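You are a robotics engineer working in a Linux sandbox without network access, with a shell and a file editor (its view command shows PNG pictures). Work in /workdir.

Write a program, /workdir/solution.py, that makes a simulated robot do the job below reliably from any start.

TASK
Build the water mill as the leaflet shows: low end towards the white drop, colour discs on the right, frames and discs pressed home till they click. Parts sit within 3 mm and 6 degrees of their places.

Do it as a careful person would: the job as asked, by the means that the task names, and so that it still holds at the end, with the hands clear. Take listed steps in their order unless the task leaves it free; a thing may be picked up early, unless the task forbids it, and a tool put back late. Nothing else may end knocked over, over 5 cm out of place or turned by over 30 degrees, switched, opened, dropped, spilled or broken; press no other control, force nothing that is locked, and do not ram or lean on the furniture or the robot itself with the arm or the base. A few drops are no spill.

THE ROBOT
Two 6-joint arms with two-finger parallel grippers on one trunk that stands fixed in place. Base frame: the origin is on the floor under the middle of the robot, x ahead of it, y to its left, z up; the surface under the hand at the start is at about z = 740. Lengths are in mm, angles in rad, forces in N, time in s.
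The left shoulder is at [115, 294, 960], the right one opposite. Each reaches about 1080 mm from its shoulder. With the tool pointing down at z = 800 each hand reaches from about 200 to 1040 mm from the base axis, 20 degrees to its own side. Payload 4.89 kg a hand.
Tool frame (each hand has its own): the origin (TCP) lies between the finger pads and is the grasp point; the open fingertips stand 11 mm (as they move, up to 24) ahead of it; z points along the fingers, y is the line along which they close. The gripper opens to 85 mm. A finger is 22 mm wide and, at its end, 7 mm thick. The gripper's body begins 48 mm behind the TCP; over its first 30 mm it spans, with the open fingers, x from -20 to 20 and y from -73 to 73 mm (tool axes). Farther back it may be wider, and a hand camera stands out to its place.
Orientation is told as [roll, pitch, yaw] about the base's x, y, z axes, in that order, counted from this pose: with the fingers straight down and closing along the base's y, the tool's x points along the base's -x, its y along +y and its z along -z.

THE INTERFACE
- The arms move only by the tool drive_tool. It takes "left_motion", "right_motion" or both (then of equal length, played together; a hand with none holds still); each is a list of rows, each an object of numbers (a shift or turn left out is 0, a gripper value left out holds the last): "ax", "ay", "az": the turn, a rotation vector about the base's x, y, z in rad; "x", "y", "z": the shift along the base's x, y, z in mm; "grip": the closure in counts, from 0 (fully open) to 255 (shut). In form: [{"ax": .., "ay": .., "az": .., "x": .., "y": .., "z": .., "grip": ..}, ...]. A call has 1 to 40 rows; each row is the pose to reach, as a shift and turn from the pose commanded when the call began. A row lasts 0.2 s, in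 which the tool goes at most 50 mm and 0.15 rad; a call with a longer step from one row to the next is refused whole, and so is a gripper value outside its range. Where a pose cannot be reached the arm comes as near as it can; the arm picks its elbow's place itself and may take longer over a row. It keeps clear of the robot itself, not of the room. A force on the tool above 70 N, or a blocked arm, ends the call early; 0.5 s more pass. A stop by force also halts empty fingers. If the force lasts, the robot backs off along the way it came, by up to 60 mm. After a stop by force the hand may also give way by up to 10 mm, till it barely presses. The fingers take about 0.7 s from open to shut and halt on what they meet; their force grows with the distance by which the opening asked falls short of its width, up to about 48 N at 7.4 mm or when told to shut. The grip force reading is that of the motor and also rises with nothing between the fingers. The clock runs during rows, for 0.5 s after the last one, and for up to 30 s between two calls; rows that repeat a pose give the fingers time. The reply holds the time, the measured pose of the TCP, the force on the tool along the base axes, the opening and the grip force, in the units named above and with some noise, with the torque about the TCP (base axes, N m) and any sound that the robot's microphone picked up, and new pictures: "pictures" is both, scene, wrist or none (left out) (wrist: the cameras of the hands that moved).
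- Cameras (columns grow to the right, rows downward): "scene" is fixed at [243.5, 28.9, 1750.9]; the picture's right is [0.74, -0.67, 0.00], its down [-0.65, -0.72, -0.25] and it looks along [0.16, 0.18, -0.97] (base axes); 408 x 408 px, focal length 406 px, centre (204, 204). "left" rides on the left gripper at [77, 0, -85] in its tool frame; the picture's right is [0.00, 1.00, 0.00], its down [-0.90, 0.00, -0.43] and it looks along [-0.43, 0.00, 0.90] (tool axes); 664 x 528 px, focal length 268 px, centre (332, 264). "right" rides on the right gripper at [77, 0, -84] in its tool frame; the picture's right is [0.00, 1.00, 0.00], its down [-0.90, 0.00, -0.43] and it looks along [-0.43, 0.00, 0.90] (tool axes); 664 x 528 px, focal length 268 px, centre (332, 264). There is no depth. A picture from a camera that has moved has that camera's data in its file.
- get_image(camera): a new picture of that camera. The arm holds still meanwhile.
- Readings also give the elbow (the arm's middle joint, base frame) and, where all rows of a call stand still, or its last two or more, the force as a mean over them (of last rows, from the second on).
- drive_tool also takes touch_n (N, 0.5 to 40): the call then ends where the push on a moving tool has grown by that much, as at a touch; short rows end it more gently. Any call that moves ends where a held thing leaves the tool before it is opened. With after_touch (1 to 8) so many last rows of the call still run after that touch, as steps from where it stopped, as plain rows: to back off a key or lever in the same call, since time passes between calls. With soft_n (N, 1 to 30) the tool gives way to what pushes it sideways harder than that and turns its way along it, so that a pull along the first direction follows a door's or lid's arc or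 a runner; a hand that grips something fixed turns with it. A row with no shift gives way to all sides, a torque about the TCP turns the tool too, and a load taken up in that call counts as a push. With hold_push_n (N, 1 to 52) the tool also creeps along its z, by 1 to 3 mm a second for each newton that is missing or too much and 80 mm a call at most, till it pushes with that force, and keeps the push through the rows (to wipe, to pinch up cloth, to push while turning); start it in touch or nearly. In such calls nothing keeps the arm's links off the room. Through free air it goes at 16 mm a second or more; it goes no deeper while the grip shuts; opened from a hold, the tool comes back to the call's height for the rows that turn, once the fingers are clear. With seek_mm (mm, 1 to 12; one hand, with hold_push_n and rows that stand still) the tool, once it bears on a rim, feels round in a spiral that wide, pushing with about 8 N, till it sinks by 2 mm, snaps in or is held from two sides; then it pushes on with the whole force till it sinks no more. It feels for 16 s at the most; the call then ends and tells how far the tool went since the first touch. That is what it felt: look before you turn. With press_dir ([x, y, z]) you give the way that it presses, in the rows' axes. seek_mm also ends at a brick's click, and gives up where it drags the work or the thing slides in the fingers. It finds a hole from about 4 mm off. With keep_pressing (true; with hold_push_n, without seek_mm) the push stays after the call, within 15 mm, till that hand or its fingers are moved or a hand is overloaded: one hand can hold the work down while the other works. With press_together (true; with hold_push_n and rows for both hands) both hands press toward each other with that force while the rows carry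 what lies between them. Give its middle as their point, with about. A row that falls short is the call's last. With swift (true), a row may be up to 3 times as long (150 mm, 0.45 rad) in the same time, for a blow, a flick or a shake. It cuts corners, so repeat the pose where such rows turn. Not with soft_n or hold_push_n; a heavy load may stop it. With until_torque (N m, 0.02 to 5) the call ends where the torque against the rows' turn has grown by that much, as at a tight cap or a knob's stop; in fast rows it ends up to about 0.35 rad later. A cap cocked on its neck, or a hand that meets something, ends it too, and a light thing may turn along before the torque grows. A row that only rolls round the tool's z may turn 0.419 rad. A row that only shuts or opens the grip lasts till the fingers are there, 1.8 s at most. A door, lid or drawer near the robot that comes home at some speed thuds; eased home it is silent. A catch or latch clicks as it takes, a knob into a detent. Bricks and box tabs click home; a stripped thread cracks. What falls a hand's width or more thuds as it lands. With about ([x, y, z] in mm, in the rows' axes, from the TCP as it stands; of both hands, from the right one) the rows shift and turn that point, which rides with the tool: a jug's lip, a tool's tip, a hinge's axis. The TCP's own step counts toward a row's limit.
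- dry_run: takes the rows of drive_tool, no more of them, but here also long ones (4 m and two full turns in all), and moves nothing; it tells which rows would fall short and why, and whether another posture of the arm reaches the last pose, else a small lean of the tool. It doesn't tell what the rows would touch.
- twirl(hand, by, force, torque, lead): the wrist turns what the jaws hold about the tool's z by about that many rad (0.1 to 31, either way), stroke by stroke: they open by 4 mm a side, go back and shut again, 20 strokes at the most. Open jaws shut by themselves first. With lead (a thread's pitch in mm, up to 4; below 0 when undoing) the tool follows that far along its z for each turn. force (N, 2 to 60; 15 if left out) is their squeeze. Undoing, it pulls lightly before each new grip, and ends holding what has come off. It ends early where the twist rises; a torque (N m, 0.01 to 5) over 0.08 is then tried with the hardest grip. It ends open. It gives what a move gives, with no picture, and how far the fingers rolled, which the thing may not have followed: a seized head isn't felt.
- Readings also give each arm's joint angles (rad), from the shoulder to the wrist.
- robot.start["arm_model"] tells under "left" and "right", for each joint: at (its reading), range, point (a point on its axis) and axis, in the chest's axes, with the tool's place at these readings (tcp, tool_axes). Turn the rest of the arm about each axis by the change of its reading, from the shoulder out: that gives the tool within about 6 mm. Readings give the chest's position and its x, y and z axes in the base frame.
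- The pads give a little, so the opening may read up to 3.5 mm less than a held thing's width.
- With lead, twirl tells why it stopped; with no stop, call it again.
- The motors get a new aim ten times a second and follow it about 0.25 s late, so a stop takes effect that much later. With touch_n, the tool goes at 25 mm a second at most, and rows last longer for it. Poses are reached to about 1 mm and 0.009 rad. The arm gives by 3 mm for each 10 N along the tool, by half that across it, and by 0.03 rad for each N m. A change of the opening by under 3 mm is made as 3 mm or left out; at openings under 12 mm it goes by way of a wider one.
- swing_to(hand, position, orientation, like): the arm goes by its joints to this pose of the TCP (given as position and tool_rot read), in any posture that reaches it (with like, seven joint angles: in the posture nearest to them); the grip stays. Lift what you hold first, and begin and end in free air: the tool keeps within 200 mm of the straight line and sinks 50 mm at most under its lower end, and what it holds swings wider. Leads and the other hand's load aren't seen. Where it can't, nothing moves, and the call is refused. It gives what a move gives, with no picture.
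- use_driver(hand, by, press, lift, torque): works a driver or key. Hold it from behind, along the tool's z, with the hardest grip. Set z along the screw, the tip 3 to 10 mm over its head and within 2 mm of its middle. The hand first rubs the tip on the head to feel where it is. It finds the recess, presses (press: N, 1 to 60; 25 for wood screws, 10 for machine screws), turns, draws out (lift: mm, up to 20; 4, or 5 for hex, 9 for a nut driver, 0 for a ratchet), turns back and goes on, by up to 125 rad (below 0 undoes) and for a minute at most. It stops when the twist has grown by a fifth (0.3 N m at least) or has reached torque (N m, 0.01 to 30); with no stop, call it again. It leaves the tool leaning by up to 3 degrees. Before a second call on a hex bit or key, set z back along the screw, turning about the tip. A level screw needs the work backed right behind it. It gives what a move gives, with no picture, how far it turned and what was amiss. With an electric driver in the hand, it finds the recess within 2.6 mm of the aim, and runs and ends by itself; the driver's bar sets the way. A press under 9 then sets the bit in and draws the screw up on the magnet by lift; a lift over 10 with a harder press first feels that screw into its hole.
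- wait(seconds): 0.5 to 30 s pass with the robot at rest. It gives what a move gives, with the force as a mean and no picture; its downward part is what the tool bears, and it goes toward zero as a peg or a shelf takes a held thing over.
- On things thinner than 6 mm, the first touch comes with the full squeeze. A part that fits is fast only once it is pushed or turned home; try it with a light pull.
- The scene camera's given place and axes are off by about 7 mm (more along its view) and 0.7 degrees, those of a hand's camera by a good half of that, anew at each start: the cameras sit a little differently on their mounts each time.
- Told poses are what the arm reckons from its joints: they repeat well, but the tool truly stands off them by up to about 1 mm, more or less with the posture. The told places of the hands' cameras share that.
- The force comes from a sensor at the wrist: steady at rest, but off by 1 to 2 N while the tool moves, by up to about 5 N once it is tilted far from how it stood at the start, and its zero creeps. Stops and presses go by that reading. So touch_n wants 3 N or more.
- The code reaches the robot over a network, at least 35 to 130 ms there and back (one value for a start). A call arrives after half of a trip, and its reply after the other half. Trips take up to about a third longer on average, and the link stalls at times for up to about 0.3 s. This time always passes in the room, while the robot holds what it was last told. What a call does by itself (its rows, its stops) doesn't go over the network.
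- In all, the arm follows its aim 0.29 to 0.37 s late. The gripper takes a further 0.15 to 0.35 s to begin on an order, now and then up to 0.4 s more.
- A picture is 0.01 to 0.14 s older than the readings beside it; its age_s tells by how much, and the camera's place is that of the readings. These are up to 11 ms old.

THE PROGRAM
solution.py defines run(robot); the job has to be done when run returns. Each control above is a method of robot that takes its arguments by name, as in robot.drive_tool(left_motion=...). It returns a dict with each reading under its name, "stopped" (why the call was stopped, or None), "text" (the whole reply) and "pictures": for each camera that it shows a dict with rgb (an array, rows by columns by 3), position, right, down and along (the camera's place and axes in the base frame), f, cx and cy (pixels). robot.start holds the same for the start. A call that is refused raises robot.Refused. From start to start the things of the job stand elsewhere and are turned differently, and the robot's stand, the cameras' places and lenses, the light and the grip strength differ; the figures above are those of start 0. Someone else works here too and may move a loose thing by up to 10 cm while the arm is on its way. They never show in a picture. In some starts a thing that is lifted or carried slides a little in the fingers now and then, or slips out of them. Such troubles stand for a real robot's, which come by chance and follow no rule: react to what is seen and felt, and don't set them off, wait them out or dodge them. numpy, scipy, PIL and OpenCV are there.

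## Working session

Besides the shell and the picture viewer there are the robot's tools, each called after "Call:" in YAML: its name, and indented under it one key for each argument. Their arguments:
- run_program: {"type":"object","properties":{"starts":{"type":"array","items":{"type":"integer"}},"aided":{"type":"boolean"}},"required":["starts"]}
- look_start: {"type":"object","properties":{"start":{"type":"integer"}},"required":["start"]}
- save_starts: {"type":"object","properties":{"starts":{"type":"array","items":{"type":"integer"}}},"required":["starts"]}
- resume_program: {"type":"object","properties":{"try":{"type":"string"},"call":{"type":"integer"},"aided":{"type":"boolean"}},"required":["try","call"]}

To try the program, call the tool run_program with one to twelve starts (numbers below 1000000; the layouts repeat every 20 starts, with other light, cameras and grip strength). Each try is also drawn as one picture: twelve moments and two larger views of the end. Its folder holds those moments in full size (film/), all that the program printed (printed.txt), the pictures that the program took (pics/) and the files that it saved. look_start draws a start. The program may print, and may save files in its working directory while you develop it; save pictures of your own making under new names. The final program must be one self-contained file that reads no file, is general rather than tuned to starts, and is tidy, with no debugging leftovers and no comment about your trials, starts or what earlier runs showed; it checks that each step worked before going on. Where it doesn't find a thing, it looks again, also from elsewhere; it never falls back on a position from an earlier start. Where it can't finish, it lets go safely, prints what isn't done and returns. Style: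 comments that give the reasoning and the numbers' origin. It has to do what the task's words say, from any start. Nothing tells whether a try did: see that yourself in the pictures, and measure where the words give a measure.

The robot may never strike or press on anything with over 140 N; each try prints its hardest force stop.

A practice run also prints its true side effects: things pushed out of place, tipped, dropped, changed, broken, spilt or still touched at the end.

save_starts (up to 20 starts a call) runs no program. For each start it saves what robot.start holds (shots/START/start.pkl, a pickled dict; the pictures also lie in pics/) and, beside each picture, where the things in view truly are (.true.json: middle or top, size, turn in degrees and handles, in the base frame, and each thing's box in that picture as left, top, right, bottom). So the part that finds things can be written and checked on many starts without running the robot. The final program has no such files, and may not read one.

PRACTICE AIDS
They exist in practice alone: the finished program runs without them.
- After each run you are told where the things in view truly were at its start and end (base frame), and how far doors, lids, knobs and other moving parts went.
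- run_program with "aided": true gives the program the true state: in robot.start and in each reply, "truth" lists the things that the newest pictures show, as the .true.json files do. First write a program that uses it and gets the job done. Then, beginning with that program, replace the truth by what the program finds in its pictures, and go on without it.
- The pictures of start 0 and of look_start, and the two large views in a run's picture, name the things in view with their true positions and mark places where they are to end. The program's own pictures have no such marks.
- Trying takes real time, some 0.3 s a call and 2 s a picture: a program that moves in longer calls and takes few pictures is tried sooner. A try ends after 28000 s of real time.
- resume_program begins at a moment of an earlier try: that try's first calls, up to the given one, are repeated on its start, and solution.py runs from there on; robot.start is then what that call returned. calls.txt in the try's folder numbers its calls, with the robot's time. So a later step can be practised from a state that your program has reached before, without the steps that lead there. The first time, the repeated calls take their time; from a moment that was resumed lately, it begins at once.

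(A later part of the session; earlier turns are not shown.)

View /workdir/runs/066_start119/film.png

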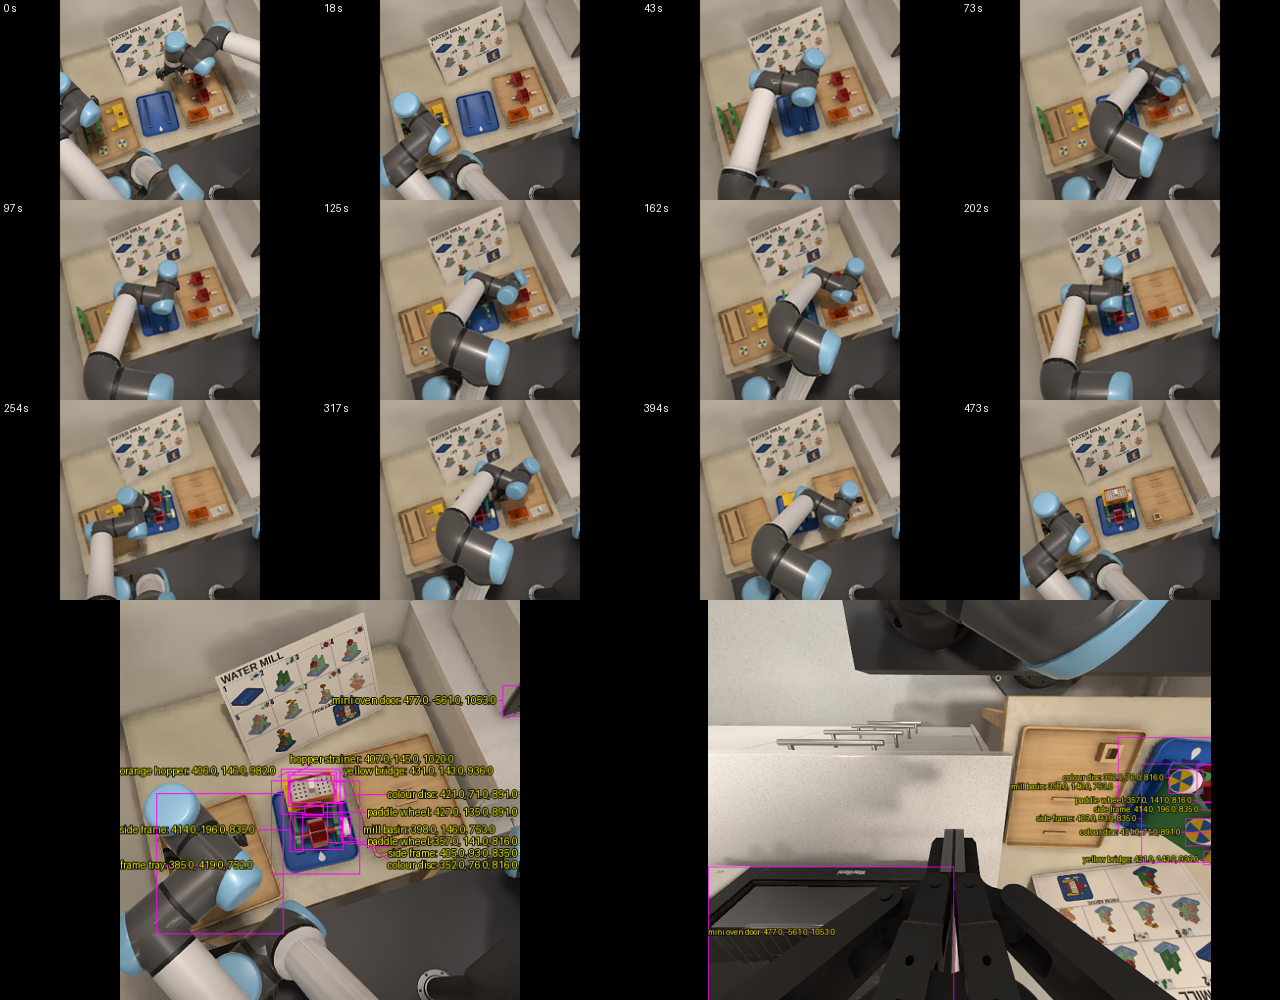

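Call:
run_program:
  starts: [130,131,132,133,134,135,136,137,138,139,140,141]

```text
start 130: the program ran to its end; ended at 1144 s after 783 calls; force stops 0; side effects: none; picture: runs/067_start130/film.png
truly, at the start (base frame, mm): mill basin middle [604.0, 153.0, 753.0], turned -88.0 degrees; paddle wheel middle [677.0, -124.0, 787.0], turned 89.0 degrees; paddle wheel middle [577.0, -116.0, 787.0], turned 89.0 degrees; yellow bridge middle [635.0, 351.0, 773.0], turned 0.0 degrees; orange hopper middle [486.0, -36.0, 784.0], turned -94.0 degrees; hopper strainer middle [478.0, -166.0, 763.0], turned -91.0 degrees; side frame middle [636.0, 507.0, 836.0], turned -90.0 degrees; colour disc middle [494.0, 469.0, 753.0], turned -65.0 degrees; side frame middle [636.0, 450.0, 836.0], turned -90.0 degrees; colour disc middle [495.0, 369.0, 753.0], turned -40.0 degrees; frame tray middle [590.0, 414.0, 752.0], turned -90.0 degrees; wheel tray middle [585.0, -109.0, 753.0], turned -94.0 degrees
truly, at the end (base frame, mm): mill basin middle [606.0, 152.0, 753.0], turned -88.0 degrees; paddle wheel middle [636.0, 146.0, 891.0], turned -179.0 degrees; paddle wheel middle [566.0, 144.0, 816.0], turned 2.0 degrees; yellow bridge middle [635.0, 351.0, 773.0], turned 0.0 degrees; orange hopper middle [486.0, -36.0, 784.0], turned -94.0 degrees; hopper strainer middle [478.0, -166.0, 763.0], turned -91.0 degrees; side frame middle [617.0, 205.0, 835.0], turned -89.0 degrees; colour disc middle [504.0, 409.0, 753.0], turned -66.0 degrees; side frame middle [620.0, 101.0, 835.0], turned -88.0 degrees; colour disc middle [568.0, 79.0, 816.0], turned -178.0 degrees; mini oven door middle [677.0, -561.0, 1053.0], turned to -0.0 degrees (shut 0.0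, open 88.0)
truly, parts that move: mini oven door turns from 0 (shut) to 88 (open) degrees: -0 at the start, -0 to -0 on the way, -0 at the end
Setback: the disc is not where it was.
Setback: the upper disc is not to be seen.
Setback: the upper disc is not to be seen.
Setback: the upper disc is not to be seen.
Setback: the upper disc is not to be seen.
Setback: the upper disc is not to be seen.
Setback: the upper disc is not to be seen.
Setback: the upper disc is not to be seen.
Setback: the upper disc is not to be seen.
Setback: the upper disc is not to be seen.
Setback: the upper disc is not to be seen.
Setback: the upper disc is not to be seen.
Not done: the upper disc is not in its place; the bridge is not in its place; the hopper is not in its place; the strainer is not in its place.

start 131: the program ran to its end; ended at 463 s after 274 calls; force stops 0; side effects: none; picture: runs/067_start131/film.png
truly, at the start (base frame, mm): mill basin middle [616.0, 354.0, 753.0], turned -89.0 degrees; paddle wheel middle [747.0, 70.0, 787.0], turned 88.0 degrees; paddle wheel middle [647.0, 81.0, 787.0], turned 88.0 degrees; yellow bridge middle [621.0, 555.0, 773.0], turned -2.0 degrees; orange hopper middle [558.0, 163.0, 784.0], turned -96.0 degrees; hopper strainer middle [547.0, 34.0, 763.0], turned -93.0 degrees; side frame middle [627.0, 710.0, 836.0], turned -92.0 degrees; colour disc middle [484.0, 677.0, 753.0], turned -67.0 degrees; side frame middle [626.0, 653.0, 836.0], turned -92.0 degrees; colour disc middle [482.0, 577.0, 753.0], turned -42.0 degrees; wheel tray middle [656.0, 88.0, 753.0], turned -96.0 degrees; frame tray middle [578.0, 620.0, 752.0], turned -92.0 degrees
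truly, at the end (base frame, mm): mill basin middle [621.0, 355.0, 753.0], turned -88.0 degrees; paddle wheel middle [651.0, 349.0, 891.0], turned 2.0 degrees; paddle wheel middle [581.0, 346.0, 816.0], turned -178.0 degrees; yellow bridge middle [654.0, 357.0, 936.0], turned -88.0 degrees; orange hopper middle [629.0, 357.0, 982.0], turned -88.0 degrees; hopper strainer middle [629.0, 357.0, 1020.0], turned -88.0 degrees; side frame middle [631.0, 408.0, 835.0], turned -88.0 degrees; colour disc middle [653.0, 284.0, 891.0], turned -178.0 degrees; side frame middle [635.0, 304.0, 835.0], turned -88.0 degrees; colour disc middle [583.0, 282.0, 816.0], turned -178.0 degrees; mini oven door middle [677.0, -361.0, 1053.0], turned to -0.0 degrees (shut 0.0, open 88.0)
truly, parts that move: mini oven door turns from 0 (shut) to 88 (open) degrees: -0 at the start, -0 to -0 on the way, -0 at the end
The mill is built.

start 132: the program ran to its end; ended at 475 s after 285 calls; force stops 0; side effects: none; picture: runs/067_start132/film.png
truly, at the start (base frame, mm): mill basin middle [560.0, 207.0, 753.0], turned -94.0 degrees; paddle wheel middle [583.0, -75.0, 787.0], turned 96.0 degrees; paddle wheel middle [483.0, -80.0, 787.0], turned 96.0 degrees; yellow bridge middle [582.0, 426.0, 773.0], turned 1.0 degrees; orange hopper middle [382.0, -12.0, 784.0], turned -87.0 degrees; hopper strainer middle [391.0, -142.0, 763.0], turned -84.0 degrees; side frame middle [581.0, 582.0, 836.0], turned -89.0 degrees; colour disc middle [439.0, 542.0, 753.0], turned -64.0 degrees; side frame middle [582.0, 525.0, 836.0], turned -89.0 degrees; colour disc middle [441.0, 442.0, 753.0], turned -39.0 degrees; wheel tray middle [490.0, -72.0, 753.0], turned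 -87.0 degrees; frame tray middle [535.0, 489.0, 752.0], turned -89.0 degrees; water mill leaflet middle [842.0, 141.0, 873.0], turned -100.0 degrees
truly, at the end (base frame, mm): mill basin middle [565.0, 206.0, 753.0], turned -94.0 degrees; paddle wheel middle [594.0, 197.0, 891.0], turned 176.0 degrees; paddle wheel middle [524.0, 202.0, 816.0], turned 176.0 degrees; yellow bridge middle [598.0, 205.0, 936.0], turned -94.0 degrees; orange hopper middle [573.0, 207.0, 982.0], turned -94.0 degrees; hopper strainer middle [574.0, 207.0, 1020.0], turned -94.0 degrees; side frame middle [580.0, 258.0, 835.0], turned -94.0 degrees; colour disc middle [589.0, 133.0, 891.0], turned 176.0 degrees; side frame middle [573.0, 154.0, 835.0], turned -94.0 degrees; colour disc middle [520.0, 137.0, 816.0], turned 176.0 degrees; mini oven door middle [577.0, -511.0, 1053.0], turned to -0.0 degrees (shut 0.0, open 88.0)
truly, parts that move: mini oven door turns from 0 (shut) to 88 (open) degrees: -0 at the start, -0 to -0 on the way, -0 at the end
Setback: the frame has left the fingers.
The mill is built.

start 133: the program ran to its end; ended at 427 s after 260 calls; force stops 0; side effects: none; picture: runs/067_start133/film.png
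truly, at the start (base frame, mm): mill basin middle [638.0, 358.0, 753.0], turned -83.0 degrees; paddle wheel middle [695.0, 87.0, 787.0], turned 94.0 degrees; paddle wheel middle [595.0, 86.0, 787.0], turned 94.0 degrees; yellow bridge middle [638.0, 576.0, 773.0], turned 0.0 degrees; orange hopper middle [497.0, 158.0, 784.0], turned -89.0 degrees; hopper strainer middle [501.0, 28.0, 763.0], turned -86.0 degrees; side frame middle [639.0, 732.0, 836.0], turned -90.0 degrees; colour disc middle [497.0, 694.0, 753.0], turned -65.0 degrees; side frame middle [639.0, 675.0, 836.0], turned -90.0 degrees; colour disc middle [498.0, 594.0, 753.0], turned -40.0 degrees; wheel tray middle [603.0, 94.0, 753.0], turned -89.0 degrees; frame tray middle [593.0, 640.0, 752.0], turned -90.0 degrees; mini oven door middle [677.0, -361.0, 1053.0], turned to -0.0 degrees (shut 0.0, open 88.0)
truly, at the end (base frame, mm): mill basin middle [643.0, 358.0, 753.0], turned -82.0 degrees; paddle wheel middle [673.0, 355.0, 891.0], turned -173.0 degrees; paddle wheel middle [604.0, 346.0, 816.0], turned -173.0 degrees; yellow bridge middle [675.0, 363.0, 936.0], turned -83.0 degrees; orange hopper middle [650.0, 360.0, 982.0], turned -82.0 degrees; hopper strainer middle [651.0, 360.0, 1020.0], turned -82.0 degrees; side frame middle [648.0, 411.0, 835.0], turned -82.0 degrees; colour disc middle [681.0, 291.0, 891.0], turned -173.0 degrees; side frame middle [661.0, 308.0, 835.0], turned -82.0 degrees; colour disc middle [612.0, 282.0, 816.0], turned -173.0 degrees; mini oven door middle [677.0, -361.0, 1053.0], turned to -0.0 degrees (shut 0.0, open 88.0)
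truly, parts that move: mini oven door turns from 0 (shut) to 88 (open) degrees: -0 at the start, -0 to -0 on the way, -0 at the end
The mill is built.

start 134: the program ran to its end; ended at 498 s after 307 calls; force stops 0; side effects: none; picture: runs/067_start134/film.png
truly, at the start (base frame, mm): mill basin middle [735.0, 357.0, 753.0], turned -93.0 degrees; paddle wheel middle [769.0, 92.0, 787.0], turned 95.0 degrees; paddle wheel middle [669.0, 90.0, 787.0], turned 95.0 degrees; yellow bridge middle [751.0, 548.0, 773.0], turned -1.0 degrees; orange hopper middle [570.0, 160.0, 784.0], turned -89.0 degrees; hopper strainer middle [575.0, 31.0, 763.0], turned -86.0 degrees; side frame middle [755.0, 704.0, 836.0], turned -91.0 degrees; colour disc middle [612.0, 669.0, 753.0], turned -66.0 degrees; side frame middle [754.0, 647.0, 836.0], turned -91.0 degrees; colour disc middle [611.0, 569.0, 753.0], turned -41.0 degrees; wheel tray middle [676.0, 98.0, 753.0], turned -89.0 degrees; frame tray middle [707.0, 612.0, 752.0], turned -91.0 degrees
truly, at the end (base frame, mm): mill basin middle [737.0, 357.0, 753.0], turned -92.0 degrees; paddle wheel middle [766.0, 348.0, 891.0], turned 177.0 degrees; paddle wheel middle [696.0, 351.0, 816.0], turned 177.0 degrees; yellow bridge middle [770.0, 356.0, 936.0], turned -92.0 degrees; orange hopper middle [745.0, 358.0, 982.0], turned 88.0 degrees; hopper strainer middle [745.0, 358.0, 1020.0], turned -92.0 degrees; side frame middle [751.0, 409.0, 835.0], turned -92.0 degrees; colour disc middle [763.0, 284.0, 891.0], turned 177.0 degrees; side frame middle [747.0, 305.0, 835.0], turned -92.0 degrees; colour disc middle [694.0, 287.0, 816.0], turned 177.0 degrees
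truly, parts that move: mini oven door turns from 0 (shut) to 88 (open) degrees: -0 at the start, -0 to -0 on the way, -0 at the end
Setback: the bridge has left the fingers.
The mill is built.

start 135: the program ran to its end; ended at 473 s after 262 calls; force stops 0; side effects: none; picture: runs/067_start135/film.png
truly, at the start (base frame, mm): mill basin middle [686.0, 301.0, 753.0], turned -83.0 degrees; paddle wheel middle [714.0, 22.0, 787.0], turned 94.0 degrees; paddle wheel middle [614.0, 21.0, 787.0], turned 94.0 degrees; yellow bridge middle [716.0, 510.0, 773.0], turned 4.0 degrees; orange hopper middle [516.0, 93.0, 784.0], turned -89.0 degrees; hopper strainer middle [520.0, -37.0, 763.0], turned -86.0 degrees; side frame middle [708.0, 666.0, 836.0], turned -86.0 degrees; colour disc middle [569.0, 620.0, 753.0], turned -61.0 degrees; side frame middle [712.0, 609.0, 836.0], turned -86.0 degrees; colour disc middle [575.0, 521.0, 753.0], turned -36.0 degrees; wheel tray middle [622.0, 29.0, 753.0], turned -89.0 degrees; frame tray middle [667.0, 571.0, 752.0], turned -86.0 degrees
truly, at the end (base frame, mm): mill basin middle [689.0, 303.0, 753.0], turned -83.0 degrees; paddle wheel middle [720.0, 299.0, 891.0], turned -174.0 degrees; paddle wheel middle [651.0, 290.0, 816.0], turned 7.0 degrees; yellow bridge middle [722.0, 307.0, 936.0], turned -83.0 degrees; orange hopper middle [696.0, 305.0, 982.0], turned 97.0 degrees; hopper strainer middle [697.0, 305.0, 1020.0], turned -83.0 degrees; side frame middle [695.0, 356.0, 835.0], turned -83.0 degrees; colour disc middle [727.0, 235.0, 891.0], turned -174.0 degrees; side frame middle [708.0, 252.0, 835.0], turned -83.0 degrees; colour disc middle [659.0, 226.0, 816.0], turned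 -173.0 degrees; mini oven door middle [727.0, -411.0, 1053.0], turned to -0.0 degrees (shut 0.0, open 88.0)
truly, parts that move: mini oven door turns from 0 (shut) to 88 (open) degrees: -0 at the start, -0 to -0 on the way, -0 at the end
The mill is built.

start 136: the program ran to its end; ended at 426 s after 260 calls; force stops 0; side effects: none; picture: runs/067_start136/film.png
truly, at the start (base frame, mm): mill basin middle [555.0, 205.0, 753.0], turned -87.0 degrees; paddle wheel middle [658.0, -64.0, 787.0], turned 98.0 degrees; paddle wheel middle [558.0, -71.0, 787.0], turned 98.0 degrees; yellow bridge middle [608.0, 407.0, 773.0], turned 0.0 degrees; orange hopper middle [456.0, -6.0, 784.0], turned -86.0 degrees; hopper strainer middle [467.0, -135.0, 763.0], turned -83.0 degrees; side frame middle [611.0, 563.0, 836.0], turned -90.0 degrees; colour disc middle [469.0, 527.0, 753.0], turned -65.0 degrees; side frame middle [611.0, 506.0, 836.0], turned -90.0 degrees; colour disc middle [468.0, 427.0, 753.0], turned -40.0 degrees; wheel tray middle [565.0, -63.0, 753.0], turned -86.0 degrees; frame tray middle [563.0, 471.0, 752.0], turned -90.0 degrees; water mill leaflet middle [886.0, 274.0, 873.0], turned -89.0 degrees
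truly, at the end (base frame, mm): mill basin middle [559.0, 205.0, 753.0], turned -87.0 degrees; paddle wheel middle [590.0, 199.0, 891.0], turned -177.0 degrees; paddle wheel middle [519.0, 196.0, 816.0], turned 3.0 degrees; yellow bridge middle [592.0, 207.0, 936.0], turned -88.0 degrees; orange hopper middle [567.0, 206.0, 982.0], turned -88.0 degrees; hopper strainer middle [568.0, 206.0, 1020.0], turned -88.0 degrees; side frame middle [569.0, 257.0, 835.0], turned -87.0 degrees; colour disc middle [593.0, 135.0, 891.0], turned 3.0 degrees; side frame middle [574.0, 153.0, 835.0], turned -87.0 degrees; colour disc middle [523.0, 131.0, 816.0], turned -177.0 degrees; mini oven door middle [627.0, -511.0, 1053.0], turned to -0.0 degrees (shut 0.0, open 88.0)
truly, parts that move: mini oven door turns from 0 (shut) to 88 (open) degrees: -0 at the start, -0 to -0 on the way, -0 at the end
The mill is built.

start 137: the program ran to its end; ended at 456 s after 271 calls; force stops 0; side effects: none; picture: runs/067_start137/film.png
truly, at the start (base frame, mm): mill basin middle [418.0, 255.0, 753.0], turned -90.0 degrees; paddle wheel middle [503.0, -18.0, 787.0], turned 90.0 degrees; paddle wheel middle [404.0, -12.0, 787.0], turned 90.0 degrees; yellow bridge middle [456.0, 465.0, 773.0], turned 7.0 degrees; orange hopper middle [311.0, 66.0, 784.0], turned -93.0 degrees; hopper strainer middle [305.0, -64.0, 763.0], turned -90.0 degrees; side frame middle [440.0, 620.0, 836.0], turned -83.0 degrees; colour disc middle [303.0, 567.0, 753.0], turned -58.0 degrees; side frame middle [447.0, 564.0, 836.0], turned -83.0 degrees; colour disc middle [315.0, 468.0, 753.0], turned -33.0 degrees; frame tray middle [404.0, 524.0, 752.0], turned -83.0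 degrees; wheel tray middle [412.0, -5.0, 753.0], turned -93.0 degrees; water mill leaflet middle [724.0, 327.0, 873.0], turned -84.0 degrees
truly, at the end (base frame, mm): mill basin middle [423.0, 256.0, 753.0], turned -89.0 degrees; paddle wheel middle [452.0, 249.0, 891.0], turned 1.0 degrees; paddle wheel middle [382.0, 248.0, 816.0], turned 1.0 degrees; yellow bridge middle [456.0, 257.0, 936.0], turned -90.0 degrees; orange hopper middle [431.0, 258.0, 982.0], turned -90.0 degrees; hopper strainer middle [432.0, 258.0, 1020.0], turned -90.0 degrees; side frame middle [434.0, 308.0, 835.0], turned -89.0 degrees; colour disc middle [453.0, 185.0, 891.0], turned -179.0 degrees; side frame middle [435.0, 204.0, 835.0], turned -89.0 degrees; colour disc middle [383.0, 184.0, 816.0], turned 1.0 degrees; mini oven door middle [477.0, -461.0, 1053.0], turned to -0.0 degrees (shut 0.0, open 88.0); frame tray middle [404.0, 524.0, 752.0], turned -83.0 degrees; top drawer middle [527.0, -521.0, 787.0], slid to 0.0 (shut 0.0, open 475.0)
truly, parts that move: mini oven door turns from 0 (shut) to 88 (open) degrees: -0 at the start, -0 to -0 on the way, -0 at the end; top drawer slides from 0 (shut) to 475 (open) mm: 0 at the start, 0 to 0 on the way, 0 at the end
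The mill is built.

start 138: the program ran to its end; ended at 436 s after 259 calls; force stops 0; side effects: none; picture: runs/067_start138/film.png
truly, at the start (base frame, mm): mill basin middle [537.0, 165.0, 753.0], turned -95.0 degrees; paddle wheel middle [564.0, -114.0, 787.0], turned 94.0 degrees; paddle wheel middle [464.0, -115.0, 787.0], turned 94.0 degrees; yellow bridge middle [549.0, 370.0, 773.0], turned -2.0 degrees; orange hopper middle [367.0, -43.0, 784.0], turned -89.0 degrees; hopper strainer middle [370.0, -173.0, 763.0], turned -86.0 degrees; side frame middle [556.0, 525.0, 836.0], turned -92.0 degrees; colour disc middle [413.0, 493.0, 753.0], turned -67.0 degrees; side frame middle [554.0, 469.0, 836.0], turned -92.0 degrees; colour disc middle [410.0, 393.0, 753.0], turned -42.0 degrees; frame tray middle [506.0, 435.0, 752.0], turned -92.0 degrees; wheel tray middle [472.0, -107.0, 753.0], turned -89.0 degrees; water mill leaflet middle [843.0, 98.0, 873.0], turned -101.0 degrees
truly, at the end (base frame, mm): mill basin middle [542.0, 165.0, 753.0], turned -95.0 degrees; paddle wheel middle [570.0, 154.0, 891.0], turned 175.0 degrees; paddle wheel middle [501.0, 160.0, 816.0], turned -5.0 degrees; yellow bridge middle [575.0, 162.0, 936.0], turned -95.0 degrees; orange hopper middle [550.0, 165.0, 982.0], turned 85.0 degrees; hopper strainer middle [550.0, 164.0, 1020.0], turned -95.0 degrees; side frame middle [558.0, 215.0, 835.0], turned -95.0 degrees; colour disc middle [564.0, 89.0, 891.0], turned 175.0 degrees; side frame middle [549.0, 112.0, 835.0], turned -95.0 degrees; colour disc middle [495.0, 96.0, 816.0], turned 175.0 degrees; mini oven door middle [577.0, -561.0, 1053.0], turned to -0.0 degrees (shut 0.0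, open 88.0); frame tray middle [506.0, 435.0, 752.0], turned -92.0 degrees
truly, parts that move: mini oven door turns from 0 (shut) to 88 (open) degrees: -0 at the start, -0 to -0 on the way, -0 at the end
The mill is built.

start 139: the program ran to its end; ended at 437 s after 263 calls; force stops 0; side effects: none; picture: runs/067_start139/film.png
truly, at the start (base frame, mm): mill basin middle [394.0, 146.0, 753.0], turned -95.0 degrees; paddle wheel middle [504.0, -128.0, 787.0], turned 92.0 degrees; paddle wheel middle [404.0, -125.0, 787.0], turned 92.0 degrees; yellow bridge middle [433.0, 357.0, 773.0], turned 3.0 degrees; orange hopper middle [309.0, -50.0, 784.0], turned -92.0 degrees; hopper strainer middle [307.0, -180.0, 763.0], turned -89.0 degrees; side frame middle [427.0, 513.0, 836.0], turned -87.0 degrees; colour disc middle [287.0, 469.0, 753.0], turned -62.0 degrees; side frame middle [430.0, 456.0, 836.0], turned -87.0 degrees; colour disc middle [292.0, 369.0, 753.0], turned -37.0 degrees; frame tray middle [385.0, 419.0, 752.0], turned -87.0 degrees; water mill leaflet middle [742.0, 67.0, 873.0], turned -80.0 degrees; wheel tray middle [412.0, -118.0, 753.0], turned -92.0 degrees
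truly, at the end (base frame, mm): mill basin middle [396.0, 146.0, 753.0], turned -95.0 degrees; paddle wheel middle [425.0, 135.0, 891.0], turned -4.0 degrees; paddle wheel middle [356.0, 141.0, 816.0], turned 176.0 degrees; yellow bridge middle [429.0, 143.0, 936.0], turned -95.0 degrees; orange hopper middle [405.0, 145.0, 982.0], turned 85.0 degrees; hopper strainer middle [405.0, 145.0, 1020.0], turned -95.0 degrees; side frame middle [412.0, 196.0, 835.0], turned -95.0 degrees; colour disc middle [420.0, 71.0, 891.0], turned -4.0 degrees; side frame middle [404.0, 93.0, 835.0], turned -95.0 degrees; colour disc middle [351.0, 76.0, 816.0], turned 176.0 degrees; mini oven door middle [477.0, -561.0, 1053.0], turned to -0.0 degrees (shut 0.0, open 88.0); frame tray middle [385.0, 419.0, 752.0], turned -87.0 degrees
truly, parts that move: mini oven door turns from 0 (shut) to 88 (open) degrees: -0 at the start, -0 to -0 on the way, -0 at the end
The mill is built.

start 140: the program ran to its end; ended at 442 s after 261 calls; force stops 0; side effects: none; picture: runs/067_start140/film.png
truly, at the start (base frame, mm): mill basin middle [511.0, 165.0, 753.0], turned -91.0 degrees; paddle wheel middle [603.0, -105.0, 787.0], turned 93.0 degrees; paddle wheel middle [503.0, -104.0, 787.0], turned 93.0 degrees; yellow bridge middle [536.0, 365.0, 773.0], turned 4.0 degrees; orange hopper middle [408.0, -29.0, 784.0], turned -91.0 degrees; hopper strainer middle [408.0, -159.0, 763.0], turned -88.0 degrees; side frame middle [529.0, 521.0, 836.0], turned -86.0 degrees; colour disc middle [389.0, 476.0, 753.0], turned -61.0 degrees; side frame middle [532.0, 464.0, 836.0], turned -86.0 degrees; colour disc middle [396.0, 376.0, 753.0], turned -36.0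 degrees; wheel tray middle [512.0, -96.0, 753.0], turned -91.0 degrees; frame tray middle [488.0, 426.0, 752.0], turned -86.0 degrees; water mill leaflet middle [824.0, 190.0, 873.0], turned -92.0 degrees
truly, at the end (base frame, mm): mill basin middle [514.0, 165.0, 753.0], turned -91.0 degrees; paddle wheel middle [544.0, 157.0, 891.0], turned 179.0 degrees; paddle wheel middle [474.0, 159.0, 816.0], turned -1.0 degrees; yellow bridge middle [547.0, 165.0, 936.0], turned -91.0 degrees; orange hopper middle [523.0, 166.0, 982.0], turned -91.0 degrees; hopper strainer middle [523.0, 166.0, 1020.0], turned -91.0 degrees; side frame middle [527.0, 217.0, 835.0], turned -91.0 degrees; colour disc middle [543.0, 93.0, 891.0], turned 179.0 degrees; side frame middle [525.0, 113.0, 835.0], turned -91.0 degrees; colour disc middle [473.0, 94.0, 816.0], turned 179.0 degrees; mini oven door middle [527.0, -561.0, 1053.0], turned to -0.0 degrees (shut 0.0, open 88.0); frame tray middle [488.0, 427.0, 752.0], turned -86.0 degrees
truly, parts that move: mini oven door turns from 0 (shut) to 88 (open) degrees: -0 at the start, -0 to -0 on the way, -0 at the end
The mill is built.

start 141: the program ran to its end; ended at 451 s after 263 calls; force stops 0; side effects: none; picture: runs/067_start141/film.png
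truly, at the start (base frame, mm): mill basin middle [552.0, 149.0, 753.0], turned 95.0 degrees; paddle wheel middle [693.0, -122.0, 787.0], turned 97.0 degrees; paddle wheel middle [593.0, -128.0, 787.0], turned 97.0 degrees; yellow bridge middle [672.0, 363.0, 773.0], turned 3.0 degrees; orange hopper middle [492.0, -61.0, 784.0], turned -87.0 degrees; hopper strainer middle [502.0, -191.0, 763.0], turned -84.0 degrees; side frame middle [666.0, 519.0, 836.0], turned -87.0 degrees; colour disc middle [526.0, 475.0, 753.0], turned -62.0 degrees; side frame middle [669.0, 462.0, 836.0], turned -87.0 degrees; colour disc middle [531.0, 375.0, 753.0], turned -37.0 degrees; wheel tray middle [601.0, -120.0, 753.0], turned -87.0 degrees; frame tray middle [624.0, 425.0, 752.0], turned -87.0 degrees
truly, at the end (base frame, mm): mill basin middle [555.0, 149.0, 753.0], turned 95.0 degrees; paddle wheel middle [525.0, 154.0, 891.0], turned -175.0 degrees; paddle wheel middle [593.0, 160.0, 816.0], turned 5.0 degrees; yellow bridge middle [522.0, 145.0, 936.0], turned 95.0 degrees; orange hopper middle [547.0, 147.0, 982.0], turned 95.0 degrees; hopper strainer middle [546.0, 147.0, 1020.0], turned 95.0 degrees; side frame middle [538.0, 200.0, 835.0], turned 95.0 degrees; colour disc middle [519.0, 218.0, 891.0], turned 5.0 degrees; side frame middle [548.0, 96.0, 835.0], turned 95.0 degrees; colour disc middle [587.0, 224.0, 816.0], turned 5.0 degrees; mini oven door middle [677.0, -561.0, 1053.0], turned to -0.0 degrees (shut 0.0, open 88.0)
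truly, parts that move: mini oven door turns from 0 (shut) to 88 (open) degrees: -0 at the start, -0 to -0 on the way, -0 at the end
The mill is built.
```

```bash
cd /workdir; ls runs/067_start130 | head; ls runs/067_start130/pics | wc -l; grep -n get_image runs/067_start130/calls.txt | sed -n 60,130p | cut -c1-120
```

```text
calls.txt
film
film.png
pics
printed.txt
solution.py
466
240:240 376.5 s get_image
243:243 380.8 s get_image
246:246 383.1 s get_image
249:249 385.8 s get_image
252:252 388.0 s get_image
255:255 392.1 s get_image
258:258 395.2 s get_image
261:261 398.6 s get_image
265:265 404.6 s get_image
268:268 407.6 s get_image
271:271 409.8 s get_image
274:274 414.2 s get_image
277:277 420.9 s get_image
280:280 424.5 s get_image
283:283 429.5 s get_image
286:286 434.5 s get_image
290:290 441.2 s get_image
294:294 448.9 s get_image
297:297 452.7 s get_image
300:300 455.8 s get_image
303:303 460.7 s get_image
307:307 467.6 s get_image
310:310 471.8 s get_image
313:313 474.1 s get_image
316:316 478.6 s get_image
319:319 482.1 s get_image
323:323 488.0 s get_image
326:326 491.0 s get_image
329:329 493.2 s get_image
332:332 497.7 s get_image
335:335 503.8 s get_image
338:338 508.3 s get_image
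342:342 514.5 s get_image
345:345 519.0 s get_image
348:348 522.5 s get_image
351:351 527.6 s get_image
354:354 532.6 s get_image
358:358 539.2 s get_image
362:362 546.8 s get_image
365:365 551.7 s get_image
368:368 556.0 s get_image
371:371 558.2 s get_image
374:374 563.0 s get_image
377:377 566.4 s get_image
381:381 572.4 s get_image
384:384 575.2 s get_image
387:387 577.5 s get_image
390:390 582.0 s get_image
393:393 588.1 s get_image
396:396 591.6 s get_image
399:399 596.7 s get_image
402:402 601.8 s get_image
405:405 604.1 s get_image
408:408 608.2 s get_image
411:411 613.2 s get_image
415:415 620.0 s get_image
419:419 627.8 s get_image
422:422 632.8 s get_image
425:425 637.0 s get_image
428:428 639.3 s get_image
431:431 644.0 s get_image
434:434 647.4 s get_image
438:438 653.4 s get_image
441:441 656.4 s get_image
444:444 658.7 s get_image
447:447 663.1 s get_image
450:450 669.3 s get_image
453:453 671.6 s get_image
456:456 675.7 s get_image
459:459 677.6 s get_image
462:462 681.0 s get_image
```

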